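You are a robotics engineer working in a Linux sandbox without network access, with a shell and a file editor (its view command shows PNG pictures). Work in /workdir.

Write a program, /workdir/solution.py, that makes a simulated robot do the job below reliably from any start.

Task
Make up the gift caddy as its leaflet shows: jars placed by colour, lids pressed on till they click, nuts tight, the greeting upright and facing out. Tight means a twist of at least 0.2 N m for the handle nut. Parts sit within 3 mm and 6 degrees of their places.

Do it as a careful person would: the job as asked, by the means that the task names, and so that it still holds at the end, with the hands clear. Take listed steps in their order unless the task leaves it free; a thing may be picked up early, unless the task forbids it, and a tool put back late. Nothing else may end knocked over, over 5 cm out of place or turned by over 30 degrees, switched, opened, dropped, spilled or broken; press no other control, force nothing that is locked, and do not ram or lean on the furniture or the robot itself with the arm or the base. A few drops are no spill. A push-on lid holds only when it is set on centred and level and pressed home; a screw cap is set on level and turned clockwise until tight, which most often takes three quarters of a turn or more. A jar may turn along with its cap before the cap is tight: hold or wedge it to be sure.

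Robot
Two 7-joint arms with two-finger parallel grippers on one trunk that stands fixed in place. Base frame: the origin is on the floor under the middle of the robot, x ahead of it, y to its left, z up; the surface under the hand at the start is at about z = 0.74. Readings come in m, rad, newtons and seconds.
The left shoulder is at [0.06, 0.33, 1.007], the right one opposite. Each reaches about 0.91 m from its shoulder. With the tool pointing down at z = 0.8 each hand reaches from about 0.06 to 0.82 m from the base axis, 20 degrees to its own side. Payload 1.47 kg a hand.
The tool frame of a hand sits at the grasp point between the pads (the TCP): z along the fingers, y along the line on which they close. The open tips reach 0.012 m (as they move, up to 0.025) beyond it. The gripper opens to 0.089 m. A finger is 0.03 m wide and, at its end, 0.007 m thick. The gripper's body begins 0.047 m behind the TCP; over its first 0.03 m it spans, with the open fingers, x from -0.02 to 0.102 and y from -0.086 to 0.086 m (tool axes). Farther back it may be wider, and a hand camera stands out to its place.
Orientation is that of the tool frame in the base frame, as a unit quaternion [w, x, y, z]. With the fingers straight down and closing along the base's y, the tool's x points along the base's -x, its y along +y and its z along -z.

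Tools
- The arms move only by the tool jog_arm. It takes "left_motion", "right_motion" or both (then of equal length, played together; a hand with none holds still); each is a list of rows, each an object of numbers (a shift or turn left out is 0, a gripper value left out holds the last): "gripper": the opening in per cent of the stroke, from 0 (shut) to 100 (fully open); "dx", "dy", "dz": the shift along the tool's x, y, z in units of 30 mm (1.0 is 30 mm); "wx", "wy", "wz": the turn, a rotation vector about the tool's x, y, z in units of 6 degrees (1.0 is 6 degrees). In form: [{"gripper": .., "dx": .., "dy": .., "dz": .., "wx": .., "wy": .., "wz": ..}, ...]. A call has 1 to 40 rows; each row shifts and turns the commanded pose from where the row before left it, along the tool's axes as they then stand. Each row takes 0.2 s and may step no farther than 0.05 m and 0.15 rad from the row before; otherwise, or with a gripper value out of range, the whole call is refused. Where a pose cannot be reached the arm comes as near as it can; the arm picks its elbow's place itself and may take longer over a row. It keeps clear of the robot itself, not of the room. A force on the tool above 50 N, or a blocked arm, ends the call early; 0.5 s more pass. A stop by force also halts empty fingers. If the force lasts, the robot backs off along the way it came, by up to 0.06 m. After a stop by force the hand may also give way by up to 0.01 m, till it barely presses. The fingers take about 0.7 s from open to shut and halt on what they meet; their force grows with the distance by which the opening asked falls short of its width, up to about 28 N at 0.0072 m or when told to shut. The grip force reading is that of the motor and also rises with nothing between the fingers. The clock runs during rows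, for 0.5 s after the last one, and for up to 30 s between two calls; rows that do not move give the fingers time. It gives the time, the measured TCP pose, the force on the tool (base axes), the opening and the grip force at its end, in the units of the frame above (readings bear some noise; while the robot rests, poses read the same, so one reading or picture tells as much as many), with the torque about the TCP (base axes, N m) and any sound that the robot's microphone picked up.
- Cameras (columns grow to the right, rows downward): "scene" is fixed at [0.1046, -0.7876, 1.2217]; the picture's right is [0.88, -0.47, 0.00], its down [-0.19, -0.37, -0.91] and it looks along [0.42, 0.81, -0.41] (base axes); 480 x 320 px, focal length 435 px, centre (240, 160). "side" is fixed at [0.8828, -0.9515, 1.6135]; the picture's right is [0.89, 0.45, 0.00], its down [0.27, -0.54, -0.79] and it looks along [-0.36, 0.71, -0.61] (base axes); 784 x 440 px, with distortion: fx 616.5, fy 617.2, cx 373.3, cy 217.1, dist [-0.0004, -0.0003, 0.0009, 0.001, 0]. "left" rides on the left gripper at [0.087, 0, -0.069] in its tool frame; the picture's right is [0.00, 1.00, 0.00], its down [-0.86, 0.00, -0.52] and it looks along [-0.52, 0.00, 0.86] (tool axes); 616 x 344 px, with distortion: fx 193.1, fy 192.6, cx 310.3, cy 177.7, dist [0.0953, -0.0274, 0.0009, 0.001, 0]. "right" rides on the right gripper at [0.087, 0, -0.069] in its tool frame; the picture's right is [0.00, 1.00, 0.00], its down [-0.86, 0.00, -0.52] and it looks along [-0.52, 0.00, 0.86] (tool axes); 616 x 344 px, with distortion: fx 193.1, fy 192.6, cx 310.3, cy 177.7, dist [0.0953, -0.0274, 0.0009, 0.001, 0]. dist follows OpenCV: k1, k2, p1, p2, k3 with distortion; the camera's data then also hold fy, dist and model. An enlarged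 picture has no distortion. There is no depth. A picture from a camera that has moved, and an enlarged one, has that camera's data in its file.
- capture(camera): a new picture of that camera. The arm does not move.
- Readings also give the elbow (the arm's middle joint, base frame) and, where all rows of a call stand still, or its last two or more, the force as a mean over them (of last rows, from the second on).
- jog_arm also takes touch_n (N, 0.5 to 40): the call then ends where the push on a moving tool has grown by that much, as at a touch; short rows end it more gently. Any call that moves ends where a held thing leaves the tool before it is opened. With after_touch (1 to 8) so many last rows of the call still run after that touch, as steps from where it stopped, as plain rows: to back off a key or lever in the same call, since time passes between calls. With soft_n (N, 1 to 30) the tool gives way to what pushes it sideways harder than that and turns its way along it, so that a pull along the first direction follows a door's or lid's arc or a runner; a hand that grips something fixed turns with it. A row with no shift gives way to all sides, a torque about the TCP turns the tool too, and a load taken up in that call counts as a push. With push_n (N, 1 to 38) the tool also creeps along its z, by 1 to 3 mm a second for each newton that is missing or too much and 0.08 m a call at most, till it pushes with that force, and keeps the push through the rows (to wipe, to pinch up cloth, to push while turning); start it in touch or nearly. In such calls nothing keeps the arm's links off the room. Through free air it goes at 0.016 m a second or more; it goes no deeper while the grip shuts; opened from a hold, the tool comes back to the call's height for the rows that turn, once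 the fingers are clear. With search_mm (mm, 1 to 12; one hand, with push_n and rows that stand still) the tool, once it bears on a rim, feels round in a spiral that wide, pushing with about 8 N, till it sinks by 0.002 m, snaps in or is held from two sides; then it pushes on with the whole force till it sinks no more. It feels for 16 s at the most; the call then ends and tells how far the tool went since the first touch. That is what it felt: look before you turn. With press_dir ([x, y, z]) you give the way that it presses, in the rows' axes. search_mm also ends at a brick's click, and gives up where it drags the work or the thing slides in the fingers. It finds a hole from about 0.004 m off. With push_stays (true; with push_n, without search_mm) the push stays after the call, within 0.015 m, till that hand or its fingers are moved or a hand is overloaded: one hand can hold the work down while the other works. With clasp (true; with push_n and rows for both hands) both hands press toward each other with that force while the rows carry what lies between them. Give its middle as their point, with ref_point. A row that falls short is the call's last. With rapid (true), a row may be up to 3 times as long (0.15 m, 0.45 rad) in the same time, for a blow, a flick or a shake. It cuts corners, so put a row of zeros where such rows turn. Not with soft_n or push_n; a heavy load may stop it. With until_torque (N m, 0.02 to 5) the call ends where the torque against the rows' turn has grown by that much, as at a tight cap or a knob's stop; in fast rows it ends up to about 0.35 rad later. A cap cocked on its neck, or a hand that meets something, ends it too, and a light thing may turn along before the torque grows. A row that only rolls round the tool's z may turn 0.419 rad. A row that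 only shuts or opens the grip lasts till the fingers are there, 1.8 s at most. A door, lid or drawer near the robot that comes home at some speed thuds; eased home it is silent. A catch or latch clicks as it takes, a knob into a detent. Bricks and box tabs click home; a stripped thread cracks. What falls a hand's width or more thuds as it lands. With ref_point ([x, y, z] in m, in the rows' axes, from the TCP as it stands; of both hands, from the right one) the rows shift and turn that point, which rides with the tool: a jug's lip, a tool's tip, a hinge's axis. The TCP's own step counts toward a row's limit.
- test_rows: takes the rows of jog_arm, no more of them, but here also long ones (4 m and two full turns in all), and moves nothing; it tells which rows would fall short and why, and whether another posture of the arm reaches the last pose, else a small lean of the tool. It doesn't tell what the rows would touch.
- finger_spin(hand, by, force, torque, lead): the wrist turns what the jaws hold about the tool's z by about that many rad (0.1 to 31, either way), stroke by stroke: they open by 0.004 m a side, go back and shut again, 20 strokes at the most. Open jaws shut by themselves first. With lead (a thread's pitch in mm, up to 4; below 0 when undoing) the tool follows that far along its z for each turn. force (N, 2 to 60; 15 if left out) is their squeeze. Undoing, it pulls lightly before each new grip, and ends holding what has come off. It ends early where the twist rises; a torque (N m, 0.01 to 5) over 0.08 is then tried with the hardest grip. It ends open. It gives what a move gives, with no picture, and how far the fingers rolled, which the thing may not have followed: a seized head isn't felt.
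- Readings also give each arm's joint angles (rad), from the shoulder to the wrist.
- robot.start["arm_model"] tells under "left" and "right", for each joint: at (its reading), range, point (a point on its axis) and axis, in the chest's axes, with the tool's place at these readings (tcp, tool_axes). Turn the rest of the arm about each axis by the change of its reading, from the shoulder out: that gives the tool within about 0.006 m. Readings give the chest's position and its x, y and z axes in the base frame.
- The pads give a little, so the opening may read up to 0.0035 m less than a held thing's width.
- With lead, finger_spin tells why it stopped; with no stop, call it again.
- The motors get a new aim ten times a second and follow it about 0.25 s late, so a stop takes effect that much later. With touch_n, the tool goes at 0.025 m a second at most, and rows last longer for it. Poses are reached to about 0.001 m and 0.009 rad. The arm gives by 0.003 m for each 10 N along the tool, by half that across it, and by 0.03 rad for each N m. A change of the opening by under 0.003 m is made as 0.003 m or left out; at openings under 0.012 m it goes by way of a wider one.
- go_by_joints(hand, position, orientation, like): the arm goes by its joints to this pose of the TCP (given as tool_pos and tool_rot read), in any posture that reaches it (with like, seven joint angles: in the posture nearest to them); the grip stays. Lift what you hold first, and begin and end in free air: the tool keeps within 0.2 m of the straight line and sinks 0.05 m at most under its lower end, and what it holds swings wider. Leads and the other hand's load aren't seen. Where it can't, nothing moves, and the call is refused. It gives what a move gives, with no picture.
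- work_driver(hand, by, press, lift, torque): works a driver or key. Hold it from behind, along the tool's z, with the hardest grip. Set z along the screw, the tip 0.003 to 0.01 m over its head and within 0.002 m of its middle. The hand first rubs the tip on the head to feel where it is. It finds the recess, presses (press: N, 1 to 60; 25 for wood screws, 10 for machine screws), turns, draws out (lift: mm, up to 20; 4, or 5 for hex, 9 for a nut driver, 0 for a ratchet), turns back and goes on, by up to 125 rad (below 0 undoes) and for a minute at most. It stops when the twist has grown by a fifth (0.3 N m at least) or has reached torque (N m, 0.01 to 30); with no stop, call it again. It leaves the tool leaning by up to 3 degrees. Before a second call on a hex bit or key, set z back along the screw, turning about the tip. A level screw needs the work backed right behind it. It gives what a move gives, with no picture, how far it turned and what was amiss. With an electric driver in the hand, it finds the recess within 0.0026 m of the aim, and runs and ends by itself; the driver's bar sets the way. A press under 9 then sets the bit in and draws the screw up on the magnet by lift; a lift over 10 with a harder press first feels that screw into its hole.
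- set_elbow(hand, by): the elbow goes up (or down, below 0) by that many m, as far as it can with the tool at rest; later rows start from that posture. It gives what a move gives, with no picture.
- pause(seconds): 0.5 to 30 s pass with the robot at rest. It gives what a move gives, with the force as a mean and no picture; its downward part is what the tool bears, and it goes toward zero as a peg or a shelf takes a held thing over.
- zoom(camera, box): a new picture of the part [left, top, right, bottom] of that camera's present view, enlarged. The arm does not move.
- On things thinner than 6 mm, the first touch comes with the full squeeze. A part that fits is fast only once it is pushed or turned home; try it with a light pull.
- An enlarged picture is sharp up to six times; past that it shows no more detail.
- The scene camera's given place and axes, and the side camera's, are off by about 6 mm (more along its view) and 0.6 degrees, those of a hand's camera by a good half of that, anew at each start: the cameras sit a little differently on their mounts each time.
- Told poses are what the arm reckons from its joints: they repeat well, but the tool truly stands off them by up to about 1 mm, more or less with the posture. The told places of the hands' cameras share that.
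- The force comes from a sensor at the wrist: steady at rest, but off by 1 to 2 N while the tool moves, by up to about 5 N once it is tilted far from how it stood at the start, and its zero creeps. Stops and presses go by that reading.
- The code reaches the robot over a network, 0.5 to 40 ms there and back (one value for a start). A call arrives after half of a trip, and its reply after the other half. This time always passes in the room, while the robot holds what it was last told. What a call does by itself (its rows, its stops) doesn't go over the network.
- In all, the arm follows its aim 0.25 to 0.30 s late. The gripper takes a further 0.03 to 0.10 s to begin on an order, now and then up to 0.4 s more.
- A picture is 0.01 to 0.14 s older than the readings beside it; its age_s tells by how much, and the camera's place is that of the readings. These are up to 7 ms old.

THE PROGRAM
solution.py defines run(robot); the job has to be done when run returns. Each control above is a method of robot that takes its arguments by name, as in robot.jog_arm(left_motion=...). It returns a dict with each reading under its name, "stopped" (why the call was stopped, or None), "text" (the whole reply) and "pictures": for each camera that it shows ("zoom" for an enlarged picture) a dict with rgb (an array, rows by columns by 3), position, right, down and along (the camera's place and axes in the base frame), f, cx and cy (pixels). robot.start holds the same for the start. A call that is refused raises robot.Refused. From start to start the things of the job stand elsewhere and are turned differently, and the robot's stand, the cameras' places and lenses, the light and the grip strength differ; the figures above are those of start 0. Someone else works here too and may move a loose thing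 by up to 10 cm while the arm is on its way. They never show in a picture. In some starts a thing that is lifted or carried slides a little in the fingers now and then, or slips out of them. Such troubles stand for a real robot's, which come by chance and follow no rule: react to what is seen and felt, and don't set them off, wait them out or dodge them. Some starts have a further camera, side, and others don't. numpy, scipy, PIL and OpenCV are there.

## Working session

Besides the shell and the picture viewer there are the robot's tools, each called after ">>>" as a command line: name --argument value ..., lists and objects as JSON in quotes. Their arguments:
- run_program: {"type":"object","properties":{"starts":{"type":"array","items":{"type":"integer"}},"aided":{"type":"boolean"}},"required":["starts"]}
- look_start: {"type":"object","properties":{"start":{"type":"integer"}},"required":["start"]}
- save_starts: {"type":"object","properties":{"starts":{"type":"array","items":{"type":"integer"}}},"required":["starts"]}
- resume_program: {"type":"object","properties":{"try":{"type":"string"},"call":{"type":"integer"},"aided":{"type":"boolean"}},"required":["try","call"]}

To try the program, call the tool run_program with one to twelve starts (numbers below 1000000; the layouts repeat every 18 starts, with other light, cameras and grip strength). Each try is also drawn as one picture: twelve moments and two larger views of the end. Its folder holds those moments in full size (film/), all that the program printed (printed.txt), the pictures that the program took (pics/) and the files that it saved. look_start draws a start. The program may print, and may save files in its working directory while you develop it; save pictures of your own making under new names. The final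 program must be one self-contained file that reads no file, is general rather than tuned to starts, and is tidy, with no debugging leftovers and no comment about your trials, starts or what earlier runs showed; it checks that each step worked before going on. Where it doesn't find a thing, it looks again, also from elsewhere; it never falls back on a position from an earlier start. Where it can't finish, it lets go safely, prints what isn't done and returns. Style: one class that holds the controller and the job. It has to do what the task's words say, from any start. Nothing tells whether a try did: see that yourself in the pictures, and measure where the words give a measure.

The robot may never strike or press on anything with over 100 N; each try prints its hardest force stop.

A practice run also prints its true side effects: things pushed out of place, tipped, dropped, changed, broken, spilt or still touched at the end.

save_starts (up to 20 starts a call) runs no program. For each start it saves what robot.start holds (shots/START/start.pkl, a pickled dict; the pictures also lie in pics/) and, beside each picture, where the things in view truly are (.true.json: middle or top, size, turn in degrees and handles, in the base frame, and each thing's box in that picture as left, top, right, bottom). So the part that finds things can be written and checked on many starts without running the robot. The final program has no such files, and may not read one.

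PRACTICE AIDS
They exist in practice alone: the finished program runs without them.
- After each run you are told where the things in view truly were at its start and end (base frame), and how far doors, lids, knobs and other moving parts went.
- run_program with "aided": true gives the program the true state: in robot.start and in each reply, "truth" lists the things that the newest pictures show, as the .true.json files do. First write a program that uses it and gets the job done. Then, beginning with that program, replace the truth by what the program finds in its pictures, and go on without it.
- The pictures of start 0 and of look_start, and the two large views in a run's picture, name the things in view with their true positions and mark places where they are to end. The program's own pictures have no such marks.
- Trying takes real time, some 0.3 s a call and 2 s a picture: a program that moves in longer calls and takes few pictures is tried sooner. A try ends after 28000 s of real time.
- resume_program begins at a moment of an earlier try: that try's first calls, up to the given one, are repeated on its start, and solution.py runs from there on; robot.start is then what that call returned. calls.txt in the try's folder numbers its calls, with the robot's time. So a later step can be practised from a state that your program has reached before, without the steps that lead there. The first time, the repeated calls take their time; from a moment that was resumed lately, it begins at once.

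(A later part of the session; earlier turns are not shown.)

```bash
cd /workdir; cat src/p3_fit.py src/p4_find.py
```

```text
# ---------------------------------------------------------------- fitting shapes to pictures

def make_view(shot, hand, tool, mount, opening, gains):
    """An undistorted picture with its camera's pose and the pixels that the hand itself leaves free."""
    rgb = np.asarray(shot["rgb"])
    tone = cv2.GaussianBlur(np.sqrt(rgb.astype(np.float32) / 255 + 0.02), (0, 0), 0.7)
    grain = max(float(np.median(np.linalg.norm(np.diff(tone, axis=1), axis=2))), 0.002)
    view = Record(rgb=rgb, tone=tone, grain=grain, f=shot["f"], centre=np.array([shot["cx"], shot["cy"]]) - 0.5,
                  hand=hand, tool=tool, camera=tool @ mount, free=np.ones(rgb.shape[:2], np.uint8), gains=gains, maps={})
    body = hand_at(opening + 0.002).shape
    for solid in [body[0], *body[6:]]:
        corners = carry(inverse(mount), rim(solid, 1.5 * MM))
        cv2.fillConvexPoly(view.free, cv2.convexHull(np.round(project(view, corners)).astype(np.int32)), 0)
    return view


def project(view, points):
    """Pixel places of points that are given in the camera's frame."""
    return points[..., :2] / np.maximum(points[..., 2:], 0.01) * view.f + view.centre


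def sample(image, pixels):
    flat = pixels.reshape(-1, 2).astype(np.float32)
    padded = np.resize(flat, (len(flat) // 1000 + 1, 1000, 2))
    values = cv2.remap(image, padded, None, cv2.INTER_LINEAR, borderMode=cv2.BORDER_REPLICATE)
    return values.reshape(-1, *image.shape[2:])[:len(flat)].reshape(*pixels.shape[:-1], *image.shape[2:])


def shown(view, pixels, margin=4):
    """Which pixels lie in the picture and not on the hand."""
    inside = ((pixels > margin) & (pixels < np.array(view.rgb.shape[1::-1]) - 1 - margin)).all(-1)
    return inside & (sample(view.free, pixels) > 0)


def unhidden(view, points, others):
    """Which points (base frame) lie in the picture with neither the hand nor the other things before them."""
    local = carry(inverse(view.camera), points)
    seen = shown(view, project(view, local)) & (local[:, 2] > 0.02)
    for other, frame in others:
        back = inverse(frame)
        seen[seen] = ~hides(other.shape, carry(back, points[seen]), carry(back, view.camera[:3, 3]))
    return seen


def visible_edges(model, frame, view, others):
    """The model's edge points and their directions, as far as the view shows them."""
    eye = carry(inverse(frame), view.camera[:3, 3])
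    sides = outline(model.drawn, eye, model.step)
    points, tangents = (np.vstack(pair) for pair in zip(model.edges, sides))
    seen = ~hides(model.drawn, points, eye)
    seen &= np.linalg.norm(np.cross(unit(eye - points), tangents), axis=1) > 0.15
    seen[seen] = unhidden(view, carry(frame, points[seen]), others)
    return points[seen], tangents[seen]


def edge_normals(view, to_camera, points, tangents):
    pixels = project(view, carry(to_camera, points))
    along = unit(project(view, carry(to_camera, points + 0.1 * MM * tangents)) - pixels)
    return pixels, along[..., ::-1] * (1, -1)


def nearest_edges(view, pixels, normals, reach):
    """For each pixel, how far along its normal the picture's edge lies, and how clear that is (0 to 1)."""
    steps = np.arange(-np.ceil(2 * reach) - 2, np.ceil(2 * reach) + 2.1, 0.5)
    line = pixels[:, None] + normals[:, None] * steps[:, None]
    along = normals[:, None, ::-1] * (-1, 1)
    profile = sum(sample(view.tone, line + shift * along) for shift in (-1.5, 0, 1.5)) / 3
    slope = np.linalg.norm(profile[:, 2:] - profile[:, :-2], axis=2)
    before, middle, after = slope[:, :-2], slope[:, 1:-1], slope[:, 2:]
    steps = steps[2:-2]
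    clear = np.clip(middle / (middle + 4 * view.grain) * 1.25 - 0.25, 0, 1)
    best = ((middle >= before) & (middle > after)) * np.sqrt(middle) * clear * np.exp(-0.5 * (steps / reach) ** 2)
    at = np.arange(len(pixels)), best.argmax(1)
    fine = 0.25 * (after[at] - before[at]) / np.maximum(2 * middle[at] - before[at] - after[at], 1e-6)
    return steps[at[1]] + np.clip(fine, -0.5, 0.5), clear[at] * (best[at] > 0)


def fit_edges(sightings, placed, spread, reaches):
    """Adjust some figures till the models' edges lie on the pictures' edges.

    sightings: (view, model, other things) for each picture; placed(figures) gives for each of them the poses
    of the camera and of the model. The figures start at zero and are expected within `spread` of it; each
    round looks for edges within its reach (mm).
    Returns the figures and, for each sighting, the share of the model's edges that were found.
    """
    spread = np.asarray(spread, float)
    figures = np.zeros(len(spread))
    for reach in reaches:
        marks = []
        for (view, model, others), (camera, frame) in zip(sightings, placed(figures)):
            view = Record(**{**vars(view), "camera": camera})
            points, tangents = visible_edges(model, frame, view, others)
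            pixels, normals = edge_normals(view, inverse(camera) @ frame, points, tangents)
            per_mm = view.f * MM / max(carry(inverse(camera) @ frame, model.middle)[2], 0.05)
            fine = max(1.0, 0.3 * per_mm)
            offsets, clear = nearest_edges(view, pixels, normals, max(fine, reach * per_mm))
            marks.append(Record(view=view, points=points, normals=normals / fine, clear=clear,
                                goals=pixels + normals * offsets[:, None],
                                reach=np.full(len(points), max(1.0, reach * per_mm / fine))))

        def misses(values):
            return [((project(m.view, carry(inverse(camera) @ frame, m.points)) - m.goals) * m.normals).sum(1)
                    for m, (camera, frame) in zip(marks, placed(values))]

        miss = np.concatenate(misses(figures))
        clear, reach = np.concatenate([m.clear for m in marks]), np.concatenate([m.reach for m in marks])
        slopes = np.stack([(np.concatenate(misses(figures + 1e-5 * row)) - miss) / 1e-5
                           for row in np.eye(len(spread))], 1)
        change = np.zeros(len(spread))
        for scale in np.geomspace(reach, np.maximum(0.4, reach / 4), 6) if len(miss) else ():
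            weight = 0.25 * clear / (1 + ((miss + slopes @ change) / scale) ** 2) ** 2 / scale ** 2
            change = -np.linalg.solve((slopes.T * weight) @ slopes + np.diag(spread ** -2.0),
                                      (slopes.T * weight) @ miss + figures / spread ** 2)
        figures = figures + change
    found = [np.mean((np.abs(miss) < 1.0) & (m.clear > 0.25)) if len(miss) >= 10 else np.nan
             for m, miss in zip(marks, misses(figures))]
    return figures, np.array(found)


def fit_pose(model, frame, views, others, shift, twist, reaches=(4, 3, 2, 1, 0.5), axes=None):
    """The pose near the given one that suits the views best, and the share of its edges that were found.

    It is expected within `shift` (mm) along and `twist` (degrees) about each of the base's or the given axes.
    """
    pivot = pose(carry(frame, model.middle), axes)

    def moved(figures):
        return pivot @ nudge(figures) @ inverse(pivot) @ frame

    figures, found = fit_edges([(view, model, others) for view in views],
                               lambda values: [(view.camera, moved(values)) for view in views],
                               np.r_[np.array(shift) * MM, np.radians(twist)], reaches)
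    return moved(figures), 0.0 if np.isnan(found).all() else float(np.nanmean(found))


def align(view, model, frame, others):
    """Turn the view's camera a little, so that a known thing shows in its place. Returns the share of its edges found."""
    def turned(figures):
        return view.camera @ pose(rotation=turn(figures))

    figures, found = fit_edges([(view, model, others)], lambda values: [(turned(values), frame)], (0.003, 0.003, 0.002),
                               (3, 2, 1, 0.5))
    if found[0] > 0.4:
        view.camera = turned(figures)
    return np.nan_to_num(found[0])


def edge_field(view, blur):
    """The picture's edges, blurred by so many pixels. Each is the cosine and sine of twice its normal's angle."""
    if "edges" not in view.maps:
        across, down = (cv2.Sobel(view.tone, cv2.CV_32F, *order, scale=1 / 8) for order in ((1, 0), (0, 1)))
        doubled = np.dstack([(across ** 2 - down ** 2).sum(2), 2 * (across * down).sum(2)])
        size = np.sqrt(np.linalg.norm(doubled, axis=2))
        ridge = cv2.Canny(*((slope * 2 / view.grain * 10).astype(np.int16) for slope in (across, down)), 25, 45, L2gradient=True)
        view.maps["edges"] = unit(doubled) * ((ridge > 0) * view.free * size / (size + 2 * view.grain))[..., None].astype(np.float32)
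    if blur not in view.maps:
        view.maps[blur] = cv2.GaussianBlur(view.maps["edges"], (0, 0), blur) * 2.5 * blur
    return view.maps[blur]


def edge_support(view, points, tangents, blur):
    """How well (up to 1) the picture's edges run along the tangents at these points, all in the camera's frame."""
    pixels = project(view, points)
    x, y = np.moveaxis(unit(tangents[..., :2] * points[..., 2:] - points[..., :2] * tangents[..., 2:]), -1, 0)
    width = np.clip(round(blur * view.f / max(np.median(points[..., 2]), 0.05)), 1, 12)
    field = sample(edge_field(view, int(width)), pixels)
    return np.clip(field[..., 0] * (y * y - x * x) - 2 * field[..., 1] * x * y, -0.3, 1)


def fit_load(model, tool, in_hand, views, others):
    """How a thing truly lies in the hand, and the share of its edges found. It may have slid and turned between the pads."""
    slides = np.array([at(x, 0, z + 12) @ spin(1, pitch) @ at(0, 0, -12) for x in range(-16, 17, 2) for z in range(-8, 21, 2)
                       for pitch in range(-27, 28, 3)])
    frames, scores = tool @ slides @ in_hand, np.zeros(len(slides))
    for view in views:
        points, tangents = (values[::3] for values in visible_edges(model, tool @ in_hand, view, others))
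        change = (inverse(view.camera) @ frames).astype(np.float32)
        turns = change[:, :3, :3].transpose(0, 2, 1)
        if len(points) > 3:
            scores += edge_support(view, points @ turns + change[:, None, :3, 3], tangents @ turns, 1.2 * MM).mean(1)
    fits = [fit_pose(model, frame, views, others, (2, 0.4, 2), (0.3, 2, 0.3), (4, 3, 2, 1, 0.5, 0.3), tool)
            for frame in (tool @ in_hand, frames[scores.argmax()])]
    frame, found = fits[fits[1][1] > fits[0][1] + 0.06]
    return inverse(tool) @ frame, found


def fit_mount(views, caddy, others):
    """How the camera truly sits on the hand, from its views of the caddy. Also the caddy's pose and the share found."""
    def solved(figures):
        return MOUNT @ nudge(figures[:6]), caddy @ nudge(figures[6:])

    def placed(figures):
        mount, frame = solved(figures)
        return [(view.tool @ mount, frame) for view in views]

    spread = np.r_[np.full(3, 4 * MM), np.full(3, 0.012), 8 * MM, 8 * MM, 0.02 * MM, 0.001, 0.001, 0.03]
    figures, found = fit_edges([(view, MODELS["caddy"], others) for view in views], placed, spread,
                               (7, 6, 5, 4, 3, 2, 1, 0.5, 0.3))
    return *solved(figures), float(np.min(np.nan_to_num(found)))


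# ---------------------------------------------------------------- finding things by their colours

def white_balance(rgb):
    """Gains for red, green and blue that make the grey parts of the picture neutral."""
    pixels = np.asarray(rgb)[::2, ::2].reshape(-1, 3).astype(np.float32)
    pixels = pixels[(pixels.min(1) > 60) & (pixels.max(1) < 245)]
    gains = np.ones(3, np.float32)
    for tolerance in (0.25, 0.15, 0.1, 0.07):
        balanced = pixels * gains
        grey = pixels[balanced.min(1) > (1 - tolerance) * balanced.max(1)]
        if len(grey) > 100:
            gains = 1 / np.median(grey / grey.mean(1, keepdims=True), 0)
    return gains


def tint(view, colour, blur=1):
    """A mask of the pixels that have the colour, blurred by so many pixels."""
    if (colour, blur) not in view.maps:
        balanced = cv2.GaussianBlur(view.rgb.astype(np.float32), (0, 0), 0.8) * view.gains / 255
        hue, saturation, value = cv2.split(cv2.cvtColor(balanced, cv2.COLOR_RGB2HSV))
        mask = np.any([((hue - first) % 360 < last - first) & (saturation >= least) & (saturation <= most)
                       for first, last, least, most in COLOURS[colour]], 0) & (value > 0.06)
        view.maps[colour, blur] = cv2.GaussianBlur(mask.astype(np.float32), (0, 0), blur)
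    return view.maps[colour, blur]


def blinded(view, others):
    """The view without the pixels that the other things take up."""
    free = view.free.copy()
    for other, frame in others:
        for solid in other.shape:
            corners = carry(inverse(view.camera) @ frame, rim(solid, 2 * MM))
            if corners[:, 2].min() > 0.02:
                cv2.fillConvexPoly(free, cv2.convexHull(np.round(project(view, corners)).astype(np.int32)), 0)
    return Record(**{**vars(view), "free": free})


def coloured_share(patches, frames, views, blur):
    """For each pose, the share of the patches' points that the views show in the patches' colours."""
    hits, seen = np.zeros((2, len(frames)))
    for view, (colour, rows) in product(views, patches):
        change = (inverse(view.camera) @ frames).astype(np.float32)
        points, normals = (rows[:, i:i + 3] @ change[:, :3, :3].transpose(0, 2, 1) for i in (0, 3))
        points += change[:, None, :3, 3]
        pixels = project(view, points)
        weight = np.clip(-(normals * unit(points)).sum(2) - 0.15, 0, 1) * shown(view, pixels, 1) * (points[..., 2] > 0.02)
        width = np.clip(round(blur * view.f / np.linalg.norm(change[:, :3, 3], axis=1).mean()), 1, 12)
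        hits += (weight * sample(tint(view, colour, int(width)), pixels)).sum(1)
        seen += weight.sum(1)
    return hits / (seen + 0.02 * sum(len(rows) for _, rows in patches) + 1e-6)


def agreement(model, frames, views, blur=MM):
    """For each pose, how much more the views show the model's colours on it than beside it (up to 1)."""
    frames = np.asarray(frames)
    return coloured_share(model.painted, frames, views, blur) - 0.7 * coloured_share(model.beside, frames, views, blur)


def seeds(model, views, middle, reach, step):
    """Places on a grid round the middle, at the middle's height, where the views show the model's colour."""
    offsets = np.mgrid[-reach:reach:step, -reach:reach:step].reshape(2, -1).T
    places = middle + np.c_[offsets, np.zeros(len(offsets))]
    hits, seen = np.zeros(len(places)), np.zeros(len(places))
    for view in views:
        local = carry(inverse(view.camera), places)
        pixels = project(view, local)
        width = int(view.f * min(model.half[0], 0.026) / np.linalg.norm(view.camera[:3, 3] - middle)) * 2 + 1
        weight = shown(view, pixels, 1) & (local[:, 2] > 0.02)
        mask = sum(tint(view, colour) for colour, _ in model.painted) * view.free
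        hits += weight * sample(cv2.blur(mask, (width, width)), pixels)
        seen += weight
    return places[hits > 0.25 * seen]


def climb(model, frame, views, step, angle):
    """Slide and turn the pose on its support till its colour agrees best. Returns it with its agreement."""
    for _ in range(5):
        middle = carry(frame, model.middle)
        tries = [pose(middle + (x, y, 0)) @ spin(2, turned) @ pose(-middle) @ frame
                 for x, y, turned in product((0, -step, step), (0, -step, step), (0, -angle, angle) if angle else (0,))]
        scores = agreement(model, tries, views, step / 3)
        frame, step, angle = tries[scores.argmax()], step * 0.6, angle * 0.6
    return frame, scores.max()


def beyond(board, points):
    """How far each point lies outside the board, along the board's x and y."""
    return np.abs(carry(inverse(board), points)[..., :2]) - MODELS["board"].half[:2]


def support(board, points, overhang=0.0):
    """The height of what lies under each point: the board or the table."""
    return np.where(beyond(board, points).max(-1) < overhang, BOARD_TOP, TABLE_TOP) if board is not None else BOARD_TOP


def attitudes(kind):
    """The ways in which a thing of this kind rests on a level surface."""
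    if kind in JARS:
        return [pose()] + [pose((0, 0, 0.026)) @ spin(2, yaw) @ spin(1, 90) for yaw in range(0, 180, 20)]
    yaws = {"board": range(-15, 16, 5), "caddy": range(0, 180, 10), "bar": range(0, 180, 5)}
    return [spin(2, yaw) for yaw in yaws.get(kind, (0,))]


def candidates(kind, views, middle, reach, board, count=1):
    """Up to `count` poses near the middle where the views show such a thing, each with its agreement."""
    model = MODELS[kind]
    step = float(np.clip(0.2 * model.half[0], 0.004, 0.014))
    places = seeds(model, views, np.r_[middle[:2], BOARD_TOP + model.middle[2]], reach, step)
    frames = np.zeros((0, 4, 4))
    for attitude in attitudes(kind):
        turned = np.tile(attitude, (len(places), 1, 1))
        turned[:, :2, 3] = places[:, :2] - carry(attitude, model.middle)[:2]
        turned[:, 2, 3] += support(board, places, 0.008)
        frames = np.vstack([frames, turned])
    scores = [score for first in range(0, len(frames), 2000)
              for score in agreement(model, frames[first:first + 2000], views, step / 2)]
    frames, found = frames[np.argsort(scores)[::-1]], []
    while len(frames) and len(found) < count:
        frame, score = climb(model, frames[0], views, step, 90 / len(attitudes(kind)) if len(attitudes(kind)) > 1 else 0)
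        found.append((frame, score))
        middles = frames[:, :3, :3] @ model.middle + frames[:, :3, 3]
        frames = frames[np.linalg.norm(middles - carry(frame, model.middle), axis=1) > 1.6 * model.half[:2].max()]
    return found


def tipped(model, frame, board):
    """The pose of a flat thing that has tipped over the board's edge onto the table, or None where it cannot."""
    outside = beyond(board, carry(frame, model.middle))
    axis = int(outside.argmax())
    outward = board[:3, axis] * np.sign(carry(inverse(board), frame[:3, 3])[axis])
    edge = board[:3, 3] + outward * MODELS["board"].half[axis]
    overhang = ((carry(frame, model.hull) - edge) @ outward).max()
    if outside.max() < -0.005 or overhang > 2 * model.half[0] + 0.02:
        return None
    angle = np.arcsin(min((BOARD_TOP - TABLE_TOP) / max(overhang, MM), 0.6))
    hinge = pose(edge, turn(np.cross(UP, outward) * angle)) @ pose(-edge)
    result = hinge @ lifted(frame, BOARD_TOP - frame[2, 3])
    return pose((carry(frame, model.middle) - carry(result, model.middle)) * (1, 1, 0)) @ result


def mouth_first(frame, views):
    """Above 0 if a lying jar's z points to its mouth: the label's large letters stand on that side."""
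    heights = np.linspace(1, 9, 9)[:, None, None] * MM * UP
    ring = np.array([(np.cos(a), np.sin(a), 0) for a in np.radians(range(0, 360, 3))])
    balance = 0.0
    for view in views:
        change = inverse(view.camera) @ frame
        facing = -(unit(carry(change, 0.026 * ring + MODELS[JARS[0]].middle)) * (ring @ change[:3, :3].T)).sum(1)
        for side in (-1, 1):
            pixels = project(view, carry(change, 0.026 * ring[facing > 0.4] + (np.mean(LABEL_Z) * MM * UP + side * heights)))
            tones = sample(view.tone, pixels)
            balance += side * (np.maximum(np.linalg.norm(np.diff(tones, axis=1), axis=2) - 2 * view.grain, 0)
                               * shown(view, pixels)[:, 1:]).sum()
    return balance


def settle(kind, frame, views, others, board):
    """The exact pose of a thing that rests near the given pose, and the share of its edges that show there."""
    model = MODELS[kind]
    outside = beyond(board, carry(frame, model.middle)).max()
    level = (4, 4, 0.3), (0.01, 0.01, 6)
    if kind in JARS:
        frame, found = fit_pose(model, frame, views, others, *level)
        if lean(frame) > 45 and mouth_first(frame, views) < 0:
            frame = frame @ pose(model.middle) @ spin(0, 180) @ pose(-model.middle)
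        return frame, found
    frame = pose(frame[:3, 3] * (1, 1, 0), spin(2, heading(frame)))
    fits = [fit_pose(model, lifted(frame, height), views, others, *level)
            for height, possible in ((BOARD_TOP, outside < 0.006), (TABLE_TOP, outside > 0.006)) if possible]
    leaning = tipped(model, lifted(frame, BOARD_TOP), board)
    if leaning is not None:
        fits.append(fit_pose(model, leaning, views, others, (4, 4, 1.5), (4, 4, 4)))
    return max(fits, key=lambda fit: fit[1])


def find_parts(views, wanted, middle, reach, others, board):
    """The loose parts near the middle, as (kind, pose), up to the wanted number of each kind."""
    found = []
    for group in ((*JARS, "lid"), ("bar", "nut")):
        taken = others + [(MODELS[kind], frame) for kind, frame in found]
        rest = [blinded(view, taken) for view in views]
        offers = []
        for kind in (kind for kind in group if wanted.get(kind)):
            for frame, score in candidates(kind, rest, middle, reach, board, wanted[kind] + 1):
                if score > 0.22:
                    frame, share = settle(kind, frame, views, taken, board)
                    offers.append((score + share, kind, frame))
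        for quality, kind, frame in sorted(offers, key=lambda offer: -offer[0]):
            taken = others + [(MODELS[kind], frame) for kind, frame in found]
            if quality > 0.8 and sum(kind == other for other, _ in found) < wanted[kind] \
                    and gap(MODELS[kind], frame, taken) > -0.005:
                found.append((kind, frame))
    return found


def find_leaflet(views, board):
    """The pose of the leaflet that leans behind the board, or None."""
    frames = [board @ pose((x, y, TABLE_TOP - BOARD_TOP)) @ spin(2, yaw) @ spin(1, 29)
              for x in np.arange(0.17, 0.3, 0.012) for y in np.arange(-0.12, 0.22, 0.012) for yaw in range(-20, 21, 5)]
    model = MODELS["leaflet"]
    frame, score = climb(model, frames[agreement(model, frames, views, 0.006).argmax()], views, 0.008, 2)
    return frame if score > 0.5 else None


def find_plates(views, wanted, racks, others):
    """The plates that stand in the racks, as (kind, pose), up to the wanted number of each kind."""
    offers = []
    for rack, kind in product(racks, PLATES):
        if wanted.get(kind) and rack.model.half[1] < MODELS[kind].half[1] and (kind == "plaque") == (rack is racks[-1]):
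            frame, found = fit_pose(MODELS[kind], rack.frame, views, others, (1, 4, 0.01), (0.01, 0.01, 1),
                                    (3, 2, 1, 0.5), rack.frame)
            offers.append((found, kind, frame))
    found = []
    for share, kind, frame in sorted(offers, key=lambda offer: -offer[0]):
        if share > 0.5 and sum(kind == other for other, _ in found) < wanted[kind] \
                and gap(MODELS[kind], frame, [(MODELS[other], place) for other, place in found]) > 0:
            found.append((kind, frame))
    return found
```

```bash
cd /workdir; cat src/p5_control.py
```

```text
# ---------------------------------------------------------------- the controller and the job

def remembered(method):
    """Work a plan out only once for the same arguments, till the job forgets its plans."""
    @wraps(method)
    def recall(self, *arguments):
        key = method, *(value.tobytes() if isinstance(value, np.ndarray) else id(value) if isinstance(value, Record) else value
                        for value in arguments)
        if key not in self.plans:
            self.plans[key] = method(self, *arguments)
        return self.plans[key]

    return recall


class CaddyJob:
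    """Drives the two arms through the leaflet's steps. A step that goes wrong raises RuntimeError."""

    def __init__(self, robot):
        self.robot = robot
        self.state = robot.start
        chest = pose(self.state["chest position"])
        self.chains = {hand: arm_chain(self.state["arm_model"][hand], chest) for hand in HANDS}
        self.aim = {hand: self.tool(hand) for hand in HANDS}
        self.aim_exact = dict.fromkeys(HANDS, False)
        self.mount = dict.fromkeys(HANDS, MOUNT)
        self.gains = {}
        self.held = dict.fromkeys(HANDS)
        self.board = Record(name="board", model=MODELS["board"], frame=None)
        self.caddy = Record(name="caddy", model=MODELS["caddy"], frame=None)
        self.leaflet = Record(name="leaflet", model=MODELS["leaflet"], frame=None)
        self.racks = []
        self.things = [Record(name=f"{kind} {i}", kind=kind, model=MODELS[kind], frame=None, home=None, studied=False,
                              last_seen=None, grasp=None, in_hand=None, put=None, picks=0, tries=0, bumps=0)
                       for i, (kind, _, _) in enumerate(sum(STEPS, []))]
        self.steps = [[Record(name=f"place {i}", kind=kind, anchor=self.caddy, home=home, entry=entry * MM, thing=None)
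                       for i, (kind, home, entry) in enumerate(step)] for step in STEPS]
        self.failures = Counter()
        self.plans = {}

    # ------------------------------------------------------------ readings and the room

    def call(self, control, **arguments):
        """Use one of the robot's controls, and notice if a hand has lost its load. Returns why it stopped, or None."""
        try:
            self.state = getattr(self.robot, control)(**arguments)
        except self.robot.Refused as refusal:
            raise RuntimeError(f"{control} was refused: {refusal}") from None
        stopped = self.state["stopped"]
        for hand, thing in self.held.items():
            if thing and ("left the tool" in (stopped or "") or self.opening(hand) < max(thing.grasp.width - 0.008, MM)):
                self.lose_aim(hand)
                thing.last_seen = carry(self.tool(hand) @ thing.in_hand, thing.model.middle)
                self.held[hand] = thing.frame = None
                raise RuntimeError(f"the {thing.kind} slipped out")
        return stopped

    def tool(self, hand):
        w, x, y, z = self.state[hand + "_tool_rot"]
        return pose(self.state[hand + "_tool_pos"], Rotation.from_quat([x, y, z, w]).as_matrix())

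    def opening(self, hand):
        return self.state[hand + "_opening"]

    def joints(self, hand):
        return np.array(self.state[hand + "_joint angles"])

    def bodies(self, hand, frame=pose()):
        """The hand and what it holds, each with its pose in the tool's frame, or with the tool at the given pose."""
        thing = self.held[hand]
        return [(hand_at(self.opening(hand)), frame)] + ([(thing.model, frame @ thing.in_hand)] if thing else [])

    def supports(self):
        return [(self.board.model, self.board.frame), (TABLE, self.board.frame)]

    def obstacles(self, *without):
        """What stands on the board and the table, as far as it is known."""
        return [(thing.model, thing.frame) for thing in (self.caddy, self.leaflet, *self.racks, *self.things)
                if thing.frame is not None and thing not in without and thing not in self.held.values()]

    def place_caddy(self, frame):
        self.caddy.frame = frame
        for thing in self.things:
            if thing.home is not None:
                thing.frame = frame @ thing.home

    # ------------------------------------------------------------ moving

    def jog(self, hand, poses, **options):
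        """Lead the tool through the poses, one row each. Returns why it stopped, or None."""
        for first in range(0, len(poses), 40):
            way, rows = [self.aim[hand], *poses[first:first + 40]], []
            for before, after in zip(way, way[1:]):
                step = inverse(before) @ after
                values = np.r_[step[:3, 3] / 0.03, turn_vector(step) / np.radians(6)].round(7)
                rows.append(dict(zip(("dx", "dy", "dz", "wx", "wy", "wz"), map(float, values))))
            stopped = self.call("jog_arm", **{hand + "_motion": rows}, **options)
            self.aim[hand] = way[-1]
            if stopped:
                self.lose_aim(hand)
                if "row's line" in stopped:
                    line = [blend(a, b, share) for a, b in zip(way, way[1:]) for share in np.linspace(0, 1, 21)]
                    self.aim[hand] = min(line, key=lambda frame: stride(frame, self.aim[hand], 0.005))
                return stopped
        return None

    def lose_aim(self, hand):
        self.aim[hand], self.aim_exact[hand] = self.tool(hand), False

    def through(self, hand, waypoints, step=0.025):
        """The poses of the rows that lead straight from one waypoint to the next."""
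        return [frame for a, b in zip([self.aim[hand], *waypoints], waypoints) for frame in straight(a, b, step)]

    def move(self, hand, *waypoints, step=0.025, settle=3):
        """Go through free air from waypoint to waypoint, and let the arm come to rest."""
        stopped = self.jog(hand, self.through(hand, waypoints, step) + [waypoints[-1]] * settle)
        if stopped:
            raise RuntimeError(stopped)
        if np.linalg.norm(self.tool(hand)[:3, 3] - waypoints[-1][:3, 3]) > 0.005:
            self.lose_aim(hand)
            raise RuntimeError(f"the {hand} hand fell short")

    def creep(self, hand, *waypoints, step=0.02):
        """Go from waypoint to waypoint, ready to stop at a touch."""
        if self.jog(hand, self.through(hand, waypoints, step) + [waypoints[-1]] * 3, touch_n=8):
            raise RuntimeError("something is in the way")

    def arrive(self, hand, goal):
        """Bring the tool exactly to a pose close by. Returns the shift by which its aim had to be put off for that.

        The motors leave out small steps, so each try comes from a little farther off.
        """
        shift = pose()
        for _ in range(3):
            self.move(hand, shift @ lifted(goal, 0.004) @ spin(2, 1.6), shift @ goal, step=0.012)
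            miss = (goal - self.tool(hand))[:3, 3] * (1, 1, 0)
            print("ARRIVE", show(self.tool(hand), goal), end=" ")  # DEV
            if np.linalg.norm(miss) < 0.7 * MM:
                break
            shift = pose(0.8 * miss) @ shift
        return self.aim[hand] @ inverse(goal)

    def posture(self, hand, frame):
        """Joint angles that reach the pose with the arm clear of the room, or None."""
        for swing in SWINGS:
            angles = joints_for(self.chains[hand], frame, swing)
            if angles is not None and arm_clear(self.chains[hand], angles, self.board.frame):
                return angles
            if angles is None and not swing:
                break
        return None

    def set_posture(self, hand, swing):
        """Bring the elbow back to its place. Going by the joints also tells the exact pose that the arm is commanded to."""
        goal = self.aim[hand]
        angles = joints_for(self.chains[hand], goal, swing)
        if angles is None or abs(angles[6] - self.joints(hand)[6]) > 2 \
                or (abs(self.joints(hand)[2] - swing) < 0.25 and (self.aim_exact[hand] or self.held[hand])):
            return
        x, y, z, w = map(float, Rotation.from_matrix(goal[:3, :3]).as_quat())
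        stopped = self.call("go_by_joints", hand=hand, position=goal[:3, 3].tolist(), orientation=[w, x, y, z],
                            like=angles.tolist())
        self.aim_exact[hand] = True
        if stopped:
            self.lose_aim(hand)
            raise RuntimeError(stopped)

    def ladder(self, hand, frame, height):
        """Poses that lead from this one up by the height, drawn toward the shoulder where the arm needs it, or None."""
        chain = self.chains[hand]
        inward = unit((chain.points[0] - frame[:3, 3]) * (1, 1, 0))
        rungs, pull = [frame], 0.0
        for rise in np.linspace(0, height, int(np.ceil(max(height - MM, 0) / 0.02)) + 1)[1:]:
            while stretch(chain, pose(UP * rise + inward * pull) @ frame) > FULL_STRETCH - 0.003:
                pull += 0.003
                if pull > rise + 0.01:
                    return None
            rungs.append(pose(UP * rise + inward * pull) @ frame)
        return rungs

    def way_out(self, hand, frame, fingers):
        """Poses that lead the empty hand from this one back along its fingers and up above everything, or None."""
        backed = frame @ pose((0, 0, -0.012 - 0.06 * abs(frame[2, 1])))
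        rungs = self.ladder(hand, backed, SAFE_Z - lowest([(fingers, pose())], backed))
        return rungs and [frame, *rungs]

    def crossing(self, hand, goal, swing):
        """Poses that lead to the goal by an even change of the joints, or None."""
        chain = self.chains[hand]
        begin, end = (joints_for(chain, frame, swing) for frame in (self.aim[hand], goal))
        if end is None:
            return None
        if begin is None or abs(begin[6] - self.joints(hand)[6]) > 2:
            begin = self.joints(hand)
        errors = inverse(forward(chain, begin)[0]) @ self.aim[hand], inverse(forward(chain, end)[0]) @ goal
        return np.array([forward(chain, begin + (end - begin) * share)[0] @ blend(*errors, share)
                         for share in np.linspace(0, 1, 3 + int(np.abs(end - begin) @ (50, 50, 0, 30, 25, 25, 12)))])

    def detours(self, hand, crossing):
        """The crossing as it is and bent to either side, each raised to pass over what is in its way; the best first.

        An empty hand keeps above everything. A load is carried as low as it can be, and over the board.
        """
        thing, wanting = self.held[hand], skyline(self.obstacles())
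        points = np.vstack([carry(place, body.hull) for body, place in self.bodies(hand)])
        points = points @ crossing[:, :3, :3].transpose(0, 2, 1)
        floor = crossing[:, 2, 3].copy()
        if thing:
            floor[1:-1] = 0
        else:
            floor = np.maximum(floor, SAFE_Z - 0.002 - points[..., 2].min(1))
        shares, line = np.linspace(0, 1, len(crossing))[:, None], (crossing[-1] - crossing[0])[:3, 3]
        aside = unit(np.cross(UP, line)) if np.hypot(*line[:2]) > 0.02 else unit(crossing[0, :3, 3] * (1, 1, 0))
        offers = []
        for bend, skew in [(0, 1), *product((-0.04, 0.04, -0.08, 0.08, -0.13, 0.13), (0.5, 1, 2) if thing else (1,))]:
            way = crossing.copy()
            way[:, :3, 3] += bend * np.sin(np.pi * shares ** skew) * aside
            swept = points + way[:, None, :3, 3]
            run = np.r_[0, np.cumsum(np.linalg.norm(np.diff(swept[:, ::20, :2], axis=0), axis=2).mean(1))]
            needed = np.maximum(way[:, 2, 3] + wanting(swept), floor)
            way[:, 2, 3] = (needed - np.abs(run[:, None] - run)).max(1)
            steps = np.linalg.norm(np.diff(np.vstack([crossing[0, :3, 3], way[:, :3, 3], crossing[-1, :3, 3]]), axis=0), axis=1)
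            cost = steps.sum() * 0.03
            if thing:
                middles = way[:, :3, :3] @ carry(thing.in_hand, thing.model.middle) + way[:, :3, 3]
                brink = distance_to(TABLE.shape, carry(inverse(self.board.frame), middles - (0.07, 0.07, 0)) * (1, 1, 0) - 0.02 * UP)
                cost += (steps[1:] + steps[:-1]) / 2 @ (middles[:, 2] - BOARD_TOP + 3 * np.maximum(brink, 0))
            offers.append((cost, way))
        return [way for _, way in sorted(offers, key=lambda offer: offer[0])]

    def route(self, hand, goal, ahead):
        """The poses up, across and down to the goal, and a swing of the elbow that suits them and the poses ahead."""
        chain, bodies = self.chains[hand], self.bodies(hand)
        others = self.bodies(OTHER[hand], self.tool(OTHER[hand]))
        room = min(0.03, *(gap(body, end @ place, others) - 0.003 for end in (self.aim[hand], goal) for body, place in bodies))

        def suits(frame, swing):
            angles = joints_for(chain, frame, swing)
            return angles is not None and arm_clear(chain, angles, self.board.frame)

        for swing in SWINGS:
            crossing = self.crossing(hand, goal, swing) if all(suits(frame, swing) for frame in (goal, *ahead)) else None
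            for way in self.detours(hand, crossing) if crossing is not None else ():
                up, down = (self.ladder(hand, end, (top - end)[2, 3]) for end, top in ((self.aim[hand], way[0]), (goal, way[-1])))
                if up is None or down is None:
                    continue
                way[:, :3, 3] += np.linspace((up[-1] - way[0])[:3, 3], (down[-1] - way[-1])[:3, 3], len(way))
                if all(stretch(chain, frame) < FULL_STRETCH and suits(frame, swing) for frame in way[4::4]) \
                        and all(gap(body, frame @ place, others) >= room for frame in (*up, *way[::2], *down) for body, place in bodies):
                    return up, way, down[::-1], swing
        raise RuntimeError(f"no free way for the {hand} hand")

    def travel(self, hand, goal, ahead=()):
        """Bring the hand to a pose in free air. The elbow wanders as the wrist rolls, and is set back on the way."""
        up, way, down, swing = self.route(hand, goal, ahead)
        step = 0.03 if self.held[hand] else 0.045
        rows = self.through(hand, up[1:2], 0.007) + up[2:] + up[1:][-1:] * 2
        if abs(self.joints(hand)[2] - swing) > 0.3:
            self.move(hand, *rows, up[-1], step=step, settle=0)
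            self.set_posture(hand, swing)
            rows = []
        last = mark = way[0]
        for frame, following in zip(way[1:-1], way[2:]):
            if stride(last, following, step) > 1:
                rows.append(last := frame)
                if angle_between(frame, mark) > 1.1 and angle_between(frame, goal) > 0.4:
                    self.move(hand, *rows, step=step, settle=0)
                    self.set_posture(hand, swing)
                    rows, mark = [], frame
        self.move(hand, *rows, *down[:1] * (len(down) > 1), *down, step=step)
        self.set_posture(hand, swing)

    def park(self, hand, target=None, across=None):
        """Put the hand aside with its camera facing the target, and looking along `across` as far as it can."""
        board = np.array([0.55, 0.0]) if self.board.frame is None else self.board.frame[:2, 3]
        target = np.r_[board, 0] if target is None else target
        offers = []
        for x in (0.3, 0.37, 0.45, 0.53, 0.61):
            spot = np.array([x, board[1] + 0.4 * SIDE[hand], 1.0])
            sight = unit((target - spot) * (1, 1, 0))
            frame = pose(spot) @ spin(2, np.degrees(np.arctan2(sight[1], sight[0]))) @ spin(1, -10) @ DOWN
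            slant = 1 if across is None else abs(sight @ across)
            moved = np.linalg.norm(spot - self.aim[hand][:3, 3])
            if self.posture(hand, frame) is not None and gap(hand_at(STROKE), frame, self.obstacles()) >= 0.03:
                offers.append((0.1 * moved - min(slant, 0.4), moved, frame))
        for _, moved, frame in sorted(offers, key=lambda offer: offer[0])[:1]:
            if moved > 0.01 or angle_between(frame, self.aim[hand]) > 0.35:
                self.travel(hand, frame)

    def make_way(self, hand):
        """Get the other hand out of this one's way."""
        other = OTHER[hand]
        middle = 0.0 if self.board.frame is None else self.board.frame[1, 3]
        if abs(SIDE[other] * (self.tool(other)[1, 3] - middle) - 0.4) > 0.01:
            self.park(other)

    def set_grip(self, hand, width):
        percent = float(np.clip(100 * width / STROKE, 0, 100))
        if self.call("jog_arm", **{hand + "_motion": [{"gripper": percent}, {}]}):
            self.lose_aim(hand)
```

```bash
cd /workdir; cat src/p6_look.py
```

```text
    # ------------------------------------------------------------ looking

    def picture(self, hand, points=None, border=0.012):
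        """A picture from the hand's camera, enlarged round the points (base frame) if some are given."""
        lens = self.robot.start["pictures"][hand]
        size = np.array(lens["rgb"].shape[1::-1], float)
        middle, half = size / 2, size / 2
        if points is not None:
            local = carry(inverse(self.tool(hand) @ self.mount[hand]), points)
            flat = np.clip(local[:, :2] / np.maximum(local[:, 2:], 0.02), -1.5, 1.5)
            square = (flat ** 2).sum(1, keepdims=True)
            bent = flat * (1 + lens["dist"][0] * square + lens["dist"][1] * square ** 2)
            pixels = bent * lens["f"] + (lens["cx"], lens["cy"])
            low, high = np.clip([pixels.min(0), pixels.max(0)], 0, size)
            wanted = (high - low) / 2 + border * lens["f"] / max(np.median(local[:, 2]), 0.05)
            half = size / 2 * np.clip((wanted / half).max(), 1 / 6, 1)
            middle = np.clip((low + high) / 2, half, size - half)
        region = [int(round(v)) for v in (*(middle - half), *(middle + half))]
        shot = self.robot.zoom(camera=hand, box=region)["pictures"]["zoom"]
        if hand not in self.gains:
            self.gains[hand] = white_balance(shot["rgb"])
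        axes = Rotation.from_matrix(np.array([shot["right"], shot["down"], shot["along"]]).T).as_matrix()
        tool = pose(self.tool(hand)[:3, 3], axes @ MOUNT[:3, :3].T)
        return make_view(shot, hand, tool, self.mount[hand], self.opening(hand), self.gains[hand])

    def picture_of(self, hand, thing, border=0.012):
        return self.picture(hand, carry(thing.frame, thing.model.hull), border)

    def viewpoints(self, hand, target, distance, pitch):
        """Poses from which the hand's camera faces the target, by their wrist's roll.

        The camera looks straight down at a pitch of 30 degrees, and the tool does at 0.
        """
        inward = unit((self.chains[hand].points[0] - target) * (1, 1, 0))
        found = []
        for yaw in range(0, 360, 20):
            facing = spin(2, yaw) @ spin(1, pitch) @ DOWN
            sight = (facing @ MOUNT)[:3, :3] @ unit(np.array([0, -0.1, 1]))
            for slant, farther in ((0, 1), (0.2, 1), (0.4, 1), (0.6, 1.1), (0.9, 1.2), (1.3, 1.35)):
                eye = target - farther * distance * unit(sight - slant * inward)
                frame = pose(eye - facing[:3, :3] @ MOUNT[:3, 3], facing)
                frame = lifted(frame, max(SAFE_Z + 0.035 - frame[2, 3], 0))
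                right, down, along = carry(inverse(frame @ MOUNT), target)
                if abs(right) > along or not -0.6 < down / along < 0.25 or stretch(self.chains[hand], frame) > 0.63 \
                        or SIDE[hand] * (frame - self.board.frame)[1, 3] < -0.17:
                    continue
                angles = self.posture(hand, frame)
                if angles is not None and abs(angles[6]) < 2.3 and gap(hand_at(STROKE), frame, self.obstacles()) >= 0.03:
                    found.append((angles[6], frame))
                    break
        return [frame for _, frame in sorted(found, key=lambda entry: entry[0])]

    def nearer_hand(self, point):
        return min(HANDS, key=lambda hand: np.linalg.norm(self.chains[hand].points[0] - point))

    def look_round(self, hand, target, radius, distance, shares, pitch=0):
        """Pictures of what lies within the radius of the target, from viewpoints at these shares of the wrist's roll."""
        frames = self.viewpoints(hand, target, distance, pitch)
        chosen = [frames[round(share * (len(frames) - 1))] for share in shares] if frames else []
        views = []
        self.make_way(hand)
        for frame in chosen[::-1] if self.joints(hand)[6] > 0 else chosen:
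            self.travel(hand, frame)
            views.append(self.picture(hand, target + rim(cylinder(radius / MM, (0, 30)), 0)))
        return views

    def overview(self, hand, y, x=0.47):
        """A wide picture from high above the table."""
        facing = spin(2, 180) @ spin(1, 31) @ DOWN
        self.make_way(hand)
        self.travel(hand, pose(np.array([x, y, 1.17]) - facing[:3, :3] @ MOUNT[:3, 3], facing))
        return self.picture(hand)

    def find_caddy(self, views, middle, reach):
        """Find the caddy anew near the middle. Returns whether it was found."""
        contents = [thing for thing in self.things if thing.home is not None]
        offers = candidates("caddy", views, middle, reach, self.board.frame)
        if not offers or offers[0][1] < 0.3:
            return False
        frame = offers[0][0]
        if self.caddy.frame is not None and frame[:3, 0] @ self.caddy.frame[:3, 0] < 0:
            frame = frame @ spin(2, 180)
        for reaches in ((8, 6, 4), (4, 3, 2, 1)):
            inside = [(thing.model, frame @ thing.home) for thing in contents]
            frame, found = fit_pose(self.caddy.model, frame, views, inside, (10, 10, 0.01), (0.01, 0.01, 4), reaches)
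        if found > 0.4:
            self.place_caddy(frame)
        return found > 0.4

    def calibrate(self, hand, views):
        """Learn how the hand's camera truly sits, from views of the caddy. Returns all the views, corrected."""
        middle = carry(self.caddy.frame, (0, 0, 0.03))
        views = views + self.look_round(hand, middle, 0.12, 0.29, (0.0, 0.5, 1.0), pitch=0)
        views = views + self.look_round(hand, middle, 0.12, 0.29, (0.25, 0.75), pitch=30)
        for _ in range(2):
            self.mount[hand], frame, found = fit_mount(views, self.caddy.frame, self.obstacles(self.caddy))
            for view in views:
                view.camera = view.tool @ self.mount[hand]
            front, back = (coloured_share(MODELS["holder"].painted, np.array([frame @ spin(2, yaw)]), views, MM)[0]
                           for yaw in (0, 180))
            self.place_caddy(frame if front >= back else frame @ spin(2, 180))
            if front >= back:
                break
        print("CAL", hand, found, front, back)  # DEV
        if found < 0.5 or len(views) < 3:
            raise RuntimeError("the caddy did not show clearly")
        return views

    def survey(self):
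        """Find the board, the caddy and the leaflet, and calibrate both cameras."""
        for attempt in range(4):
            try:
                wide = {hand: [self.overview(hand, y + 0.04 * attempt, 0.47 + 0.02 * attempt)]
                        for hand, y in (("right", -0.1), ("left", 0.3))}
                views = wide["right"] + wide["left"]
                offers = candidates("board", views, np.array([0.55, 0.05]), 0.3, None)
                if not offers or offers[0][1] < 0.6:
                    raise RuntimeError("the board was not found")
                self.board.frame = offers[0][0]
                self.leaflet.frame = find_leaflet(views, self.board.frame)
                if not self.find_caddy(views, self.board.frame[:3, 3], 0.35):
                    raise RuntimeError("the caddy was not found")
                views = [view for hand in HANDS for view in self.calibrate(hand, wide[hand])]
                break
            except RuntimeError as trouble:
                print("Looking again:", trouble)
        else:
            raise RuntimeError("the board and the caddy were not found")
        self.board.frame, _ = fit_pose(self.board.model, self.board.frame, views, self.obstacles(),
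                                       (10, 10, 0.01), (0.01, 0.01, 2), (10, 8, 6, 4, 2, 1))
        self.leaflet.frame = find_leaflet(views, self.board.frame)
        self.racks = [Record(name=f"rack {i}", model=model, frame=self.board.frame @ frame)
                      for i, (_, frame, model) in enumerate(RACKS)]
        self.take_stock([view for hand in HANDS for view in wide[hand]])

    def take_stock(self, views=()):
        """Find all loose parts afresh, with further looks from elsewhere while some are missing."""
        loose = [thing for thing in self.things if thing.home is None and thing not in self.held.values()]
        views = list(views)
        for pitch, shares in ((30, (0.5,)), (10, (0.2, 0.8)), (0, (0.0, 0.5, 1.0))):
            for hand, y in (("right", -0.27), ("right", -0.03), ("left", 0.2), ("left", 0.42)):
                if self.held[hand] is None:
                    views += self.look_round(hand, carry(self.board.frame, (0.02, y, 0)), 0.2, 0.36, shares, pitch)
            for thing in loose:
                thing.frame, thing.studied = None, False
            wanted = Counter(thing.kind for thing in loose)
            found = find_plates(views, wanted, self.racks, self.obstacles())
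            others = self.obstacles() + [(MODELS[kind], frame) for kind, frame in found]
            found += find_parts(views, wanted, carry(self.board.frame, (0, 0.08, 0)), 0.52, others, self.board.frame)
            for kind, frame in found:
                next(thing for thing in loose if thing.kind == kind and thing.frame is None).frame = frame
            if len(found) == len(loose):
                return

    def relocate(self, thing, views):
        """Measure a resting thing where it is believed to be. Returns whether it is there."""
        others = self.obstacles(thing)
        if thing.kind in PLATES:
            frame, found = fit_pose(thing.model, thing.frame, views, others, (1, 4, 0.3), (0.01, 1, 1),
                                    (3, 2, 1, 0.5, 0.3), thing.frame)
        else:
            offers = candidates(thing.kind, [blinded(view, others) for view in views],
                                carry(thing.frame, thing.model.middle), 0.013, self.board.frame)
            if not offers or offers[0][1] < 0.2:
                return False
            frame, found = settle(thing.kind, offers[0][0], views, others, self.board.frame)
        print("SEE", thing.name, round(found, 2), (carry(frame, thing.model.middle) * 1000).round(1), round(lean(frame)))  # DEV
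        if found > 0.4:
            thing.frame = min((frame @ turned for turned in symmetries(thing.kind)),
                              key=lambda twin: stride(twin, thing.frame, 1.0))
        return found > 0.4

    def track(self, anchor, views, others):
        """Measure the caddy or a rack once more. Returns whether it is where it was believed to be."""
        level = pose(np.r_[anchor.frame[:2, 3], BOARD_TOP]) @ spin(2, heading(anchor.frame))
        frame, found = fit_pose(anchor.model, level, views, self.obstacles(anchor) + others, (3, 3, 0.5), (0.05, 0.05, 1),
                                (4, 3, 2, 1, 0.5, 0.3))
        print("TRACK", round(found, 2), show(frame, anchor.frame), end=" ")  # DEV
        if found > 0.5:
            anchor.frame = frame
            self.place_caddy(self.caddy.frame)
        return found > 0.5

    def confirm(self, thing, views, others=(), height=0.01):
        """Measure a resting thing once more. Returns whether it is where it was believed to be."""
        frame, found = fit_pose(thing.model, thing.frame, views, self.obstacles(thing) + list(others),
                                (4, 4, height), (0.01, 0.01, 0.01 if thing.kind in ROUND and lean(thing.frame) < 5 else 3),
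                                (4, 3, 2, 1, 0.5, 0.3))
        print("CONFIRM", thing.name, round(found, 2), show(frame, thing.frame))  # DEV
        if found > 0.4:
            thing.frame = frame
            if thing.home is not None:
                thing.home = inverse(self.caddy.frame) @ frame
        return found > 0.4

    def watch(self, hand, points, anchor):
        """The other hand's picture of the points, set right by the anchor that shows in it too."""
        if anchor is self.board:
            return self.picture(OTHER[hand], points, 0.03)
        view = self.picture(OTHER[hand], np.vstack([points, carry(anchor.frame, anchor.model.hull)]))
        found = align(view, anchor.model, anchor.frame, self.obstacles(anchor) + self.bodies(hand, self.tool(hand)))
        print("ALIGN", round(found, 2), show(view.camera, view.tool @ self.mount[OTHER[hand]])[-14:], end=" ")  # DEV
        return view

    def measure_load(self, hand, views):
        """Measure how the thing lies in the hand, from the hand's own view and others. Returns whether it has slid."""
        thing, tool = self.held[hand], views[0].tool
        hands = [(hand_at(self.opening(each)), self.tool(each)) for each in HANDS]
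        in_hand, found = fit_load(thing.model, tool, thing.in_hand, views, self.obstacles() + hands)
        print("HELD", round(found, 2), show(in_hand, thing.in_hand), end=" ")  # DEV
        if found > 0.4:
            thing.in_hand = in_hand
        slid = max(misplacement(thing.kind, thing.in_hand, inverse(thing.grasp.frame))) > 2 * MM
        if slid:
            thing.grasp = Record(frame=inverse(thing.in_hand), width=thing.grasp.width, cost=0.0)
        return slid

    def sight(self, hand, thing, place):
        """Measure the held thing and what it goes into. Returns whether the plan for it still stands."""
        anchor = place.anchor if place.anchor in (self.board, *self.racks) else self.caddy
        tool, goal = self.tool(hand), self.goal(place)
        load = [(thing.model, tool @ thing.in_hand)]
        both = np.vstack([carry(frame, thing.model.hull) for frame in (load[0][1], goal)])
        views = [self.picture(hand, both[carry(inverse(tool), both)[:, 0] > min(carry(thing.in_hand, thing.model.hull)[:, 0].max(), 0) - 0.03])]
        if anchor is not self.board:
            views.append(self.picture_of(hand, anchor, 0.03))
            if not self.track(anchor, views, load) and anchor is self.caddy \
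                    and not self.find_caddy([self.picture(each) for each in HANDS], anchor.frame[:3, 3], 0.14):
                raise RuntimeError("the caddy is not where it was")
        watched = self.watch(hand, both, anchor)
        if place.anchor in self.things and not self.confirm(place.anchor, [views[0], watched], self.bodies(hand, tool)):
            raise RuntimeError("the jar is not where it was")
        slid = self.measure_load(hand, [views[0], watched])
        return not slid and stride(goal, self.goal(place), 0.008) < 1
```

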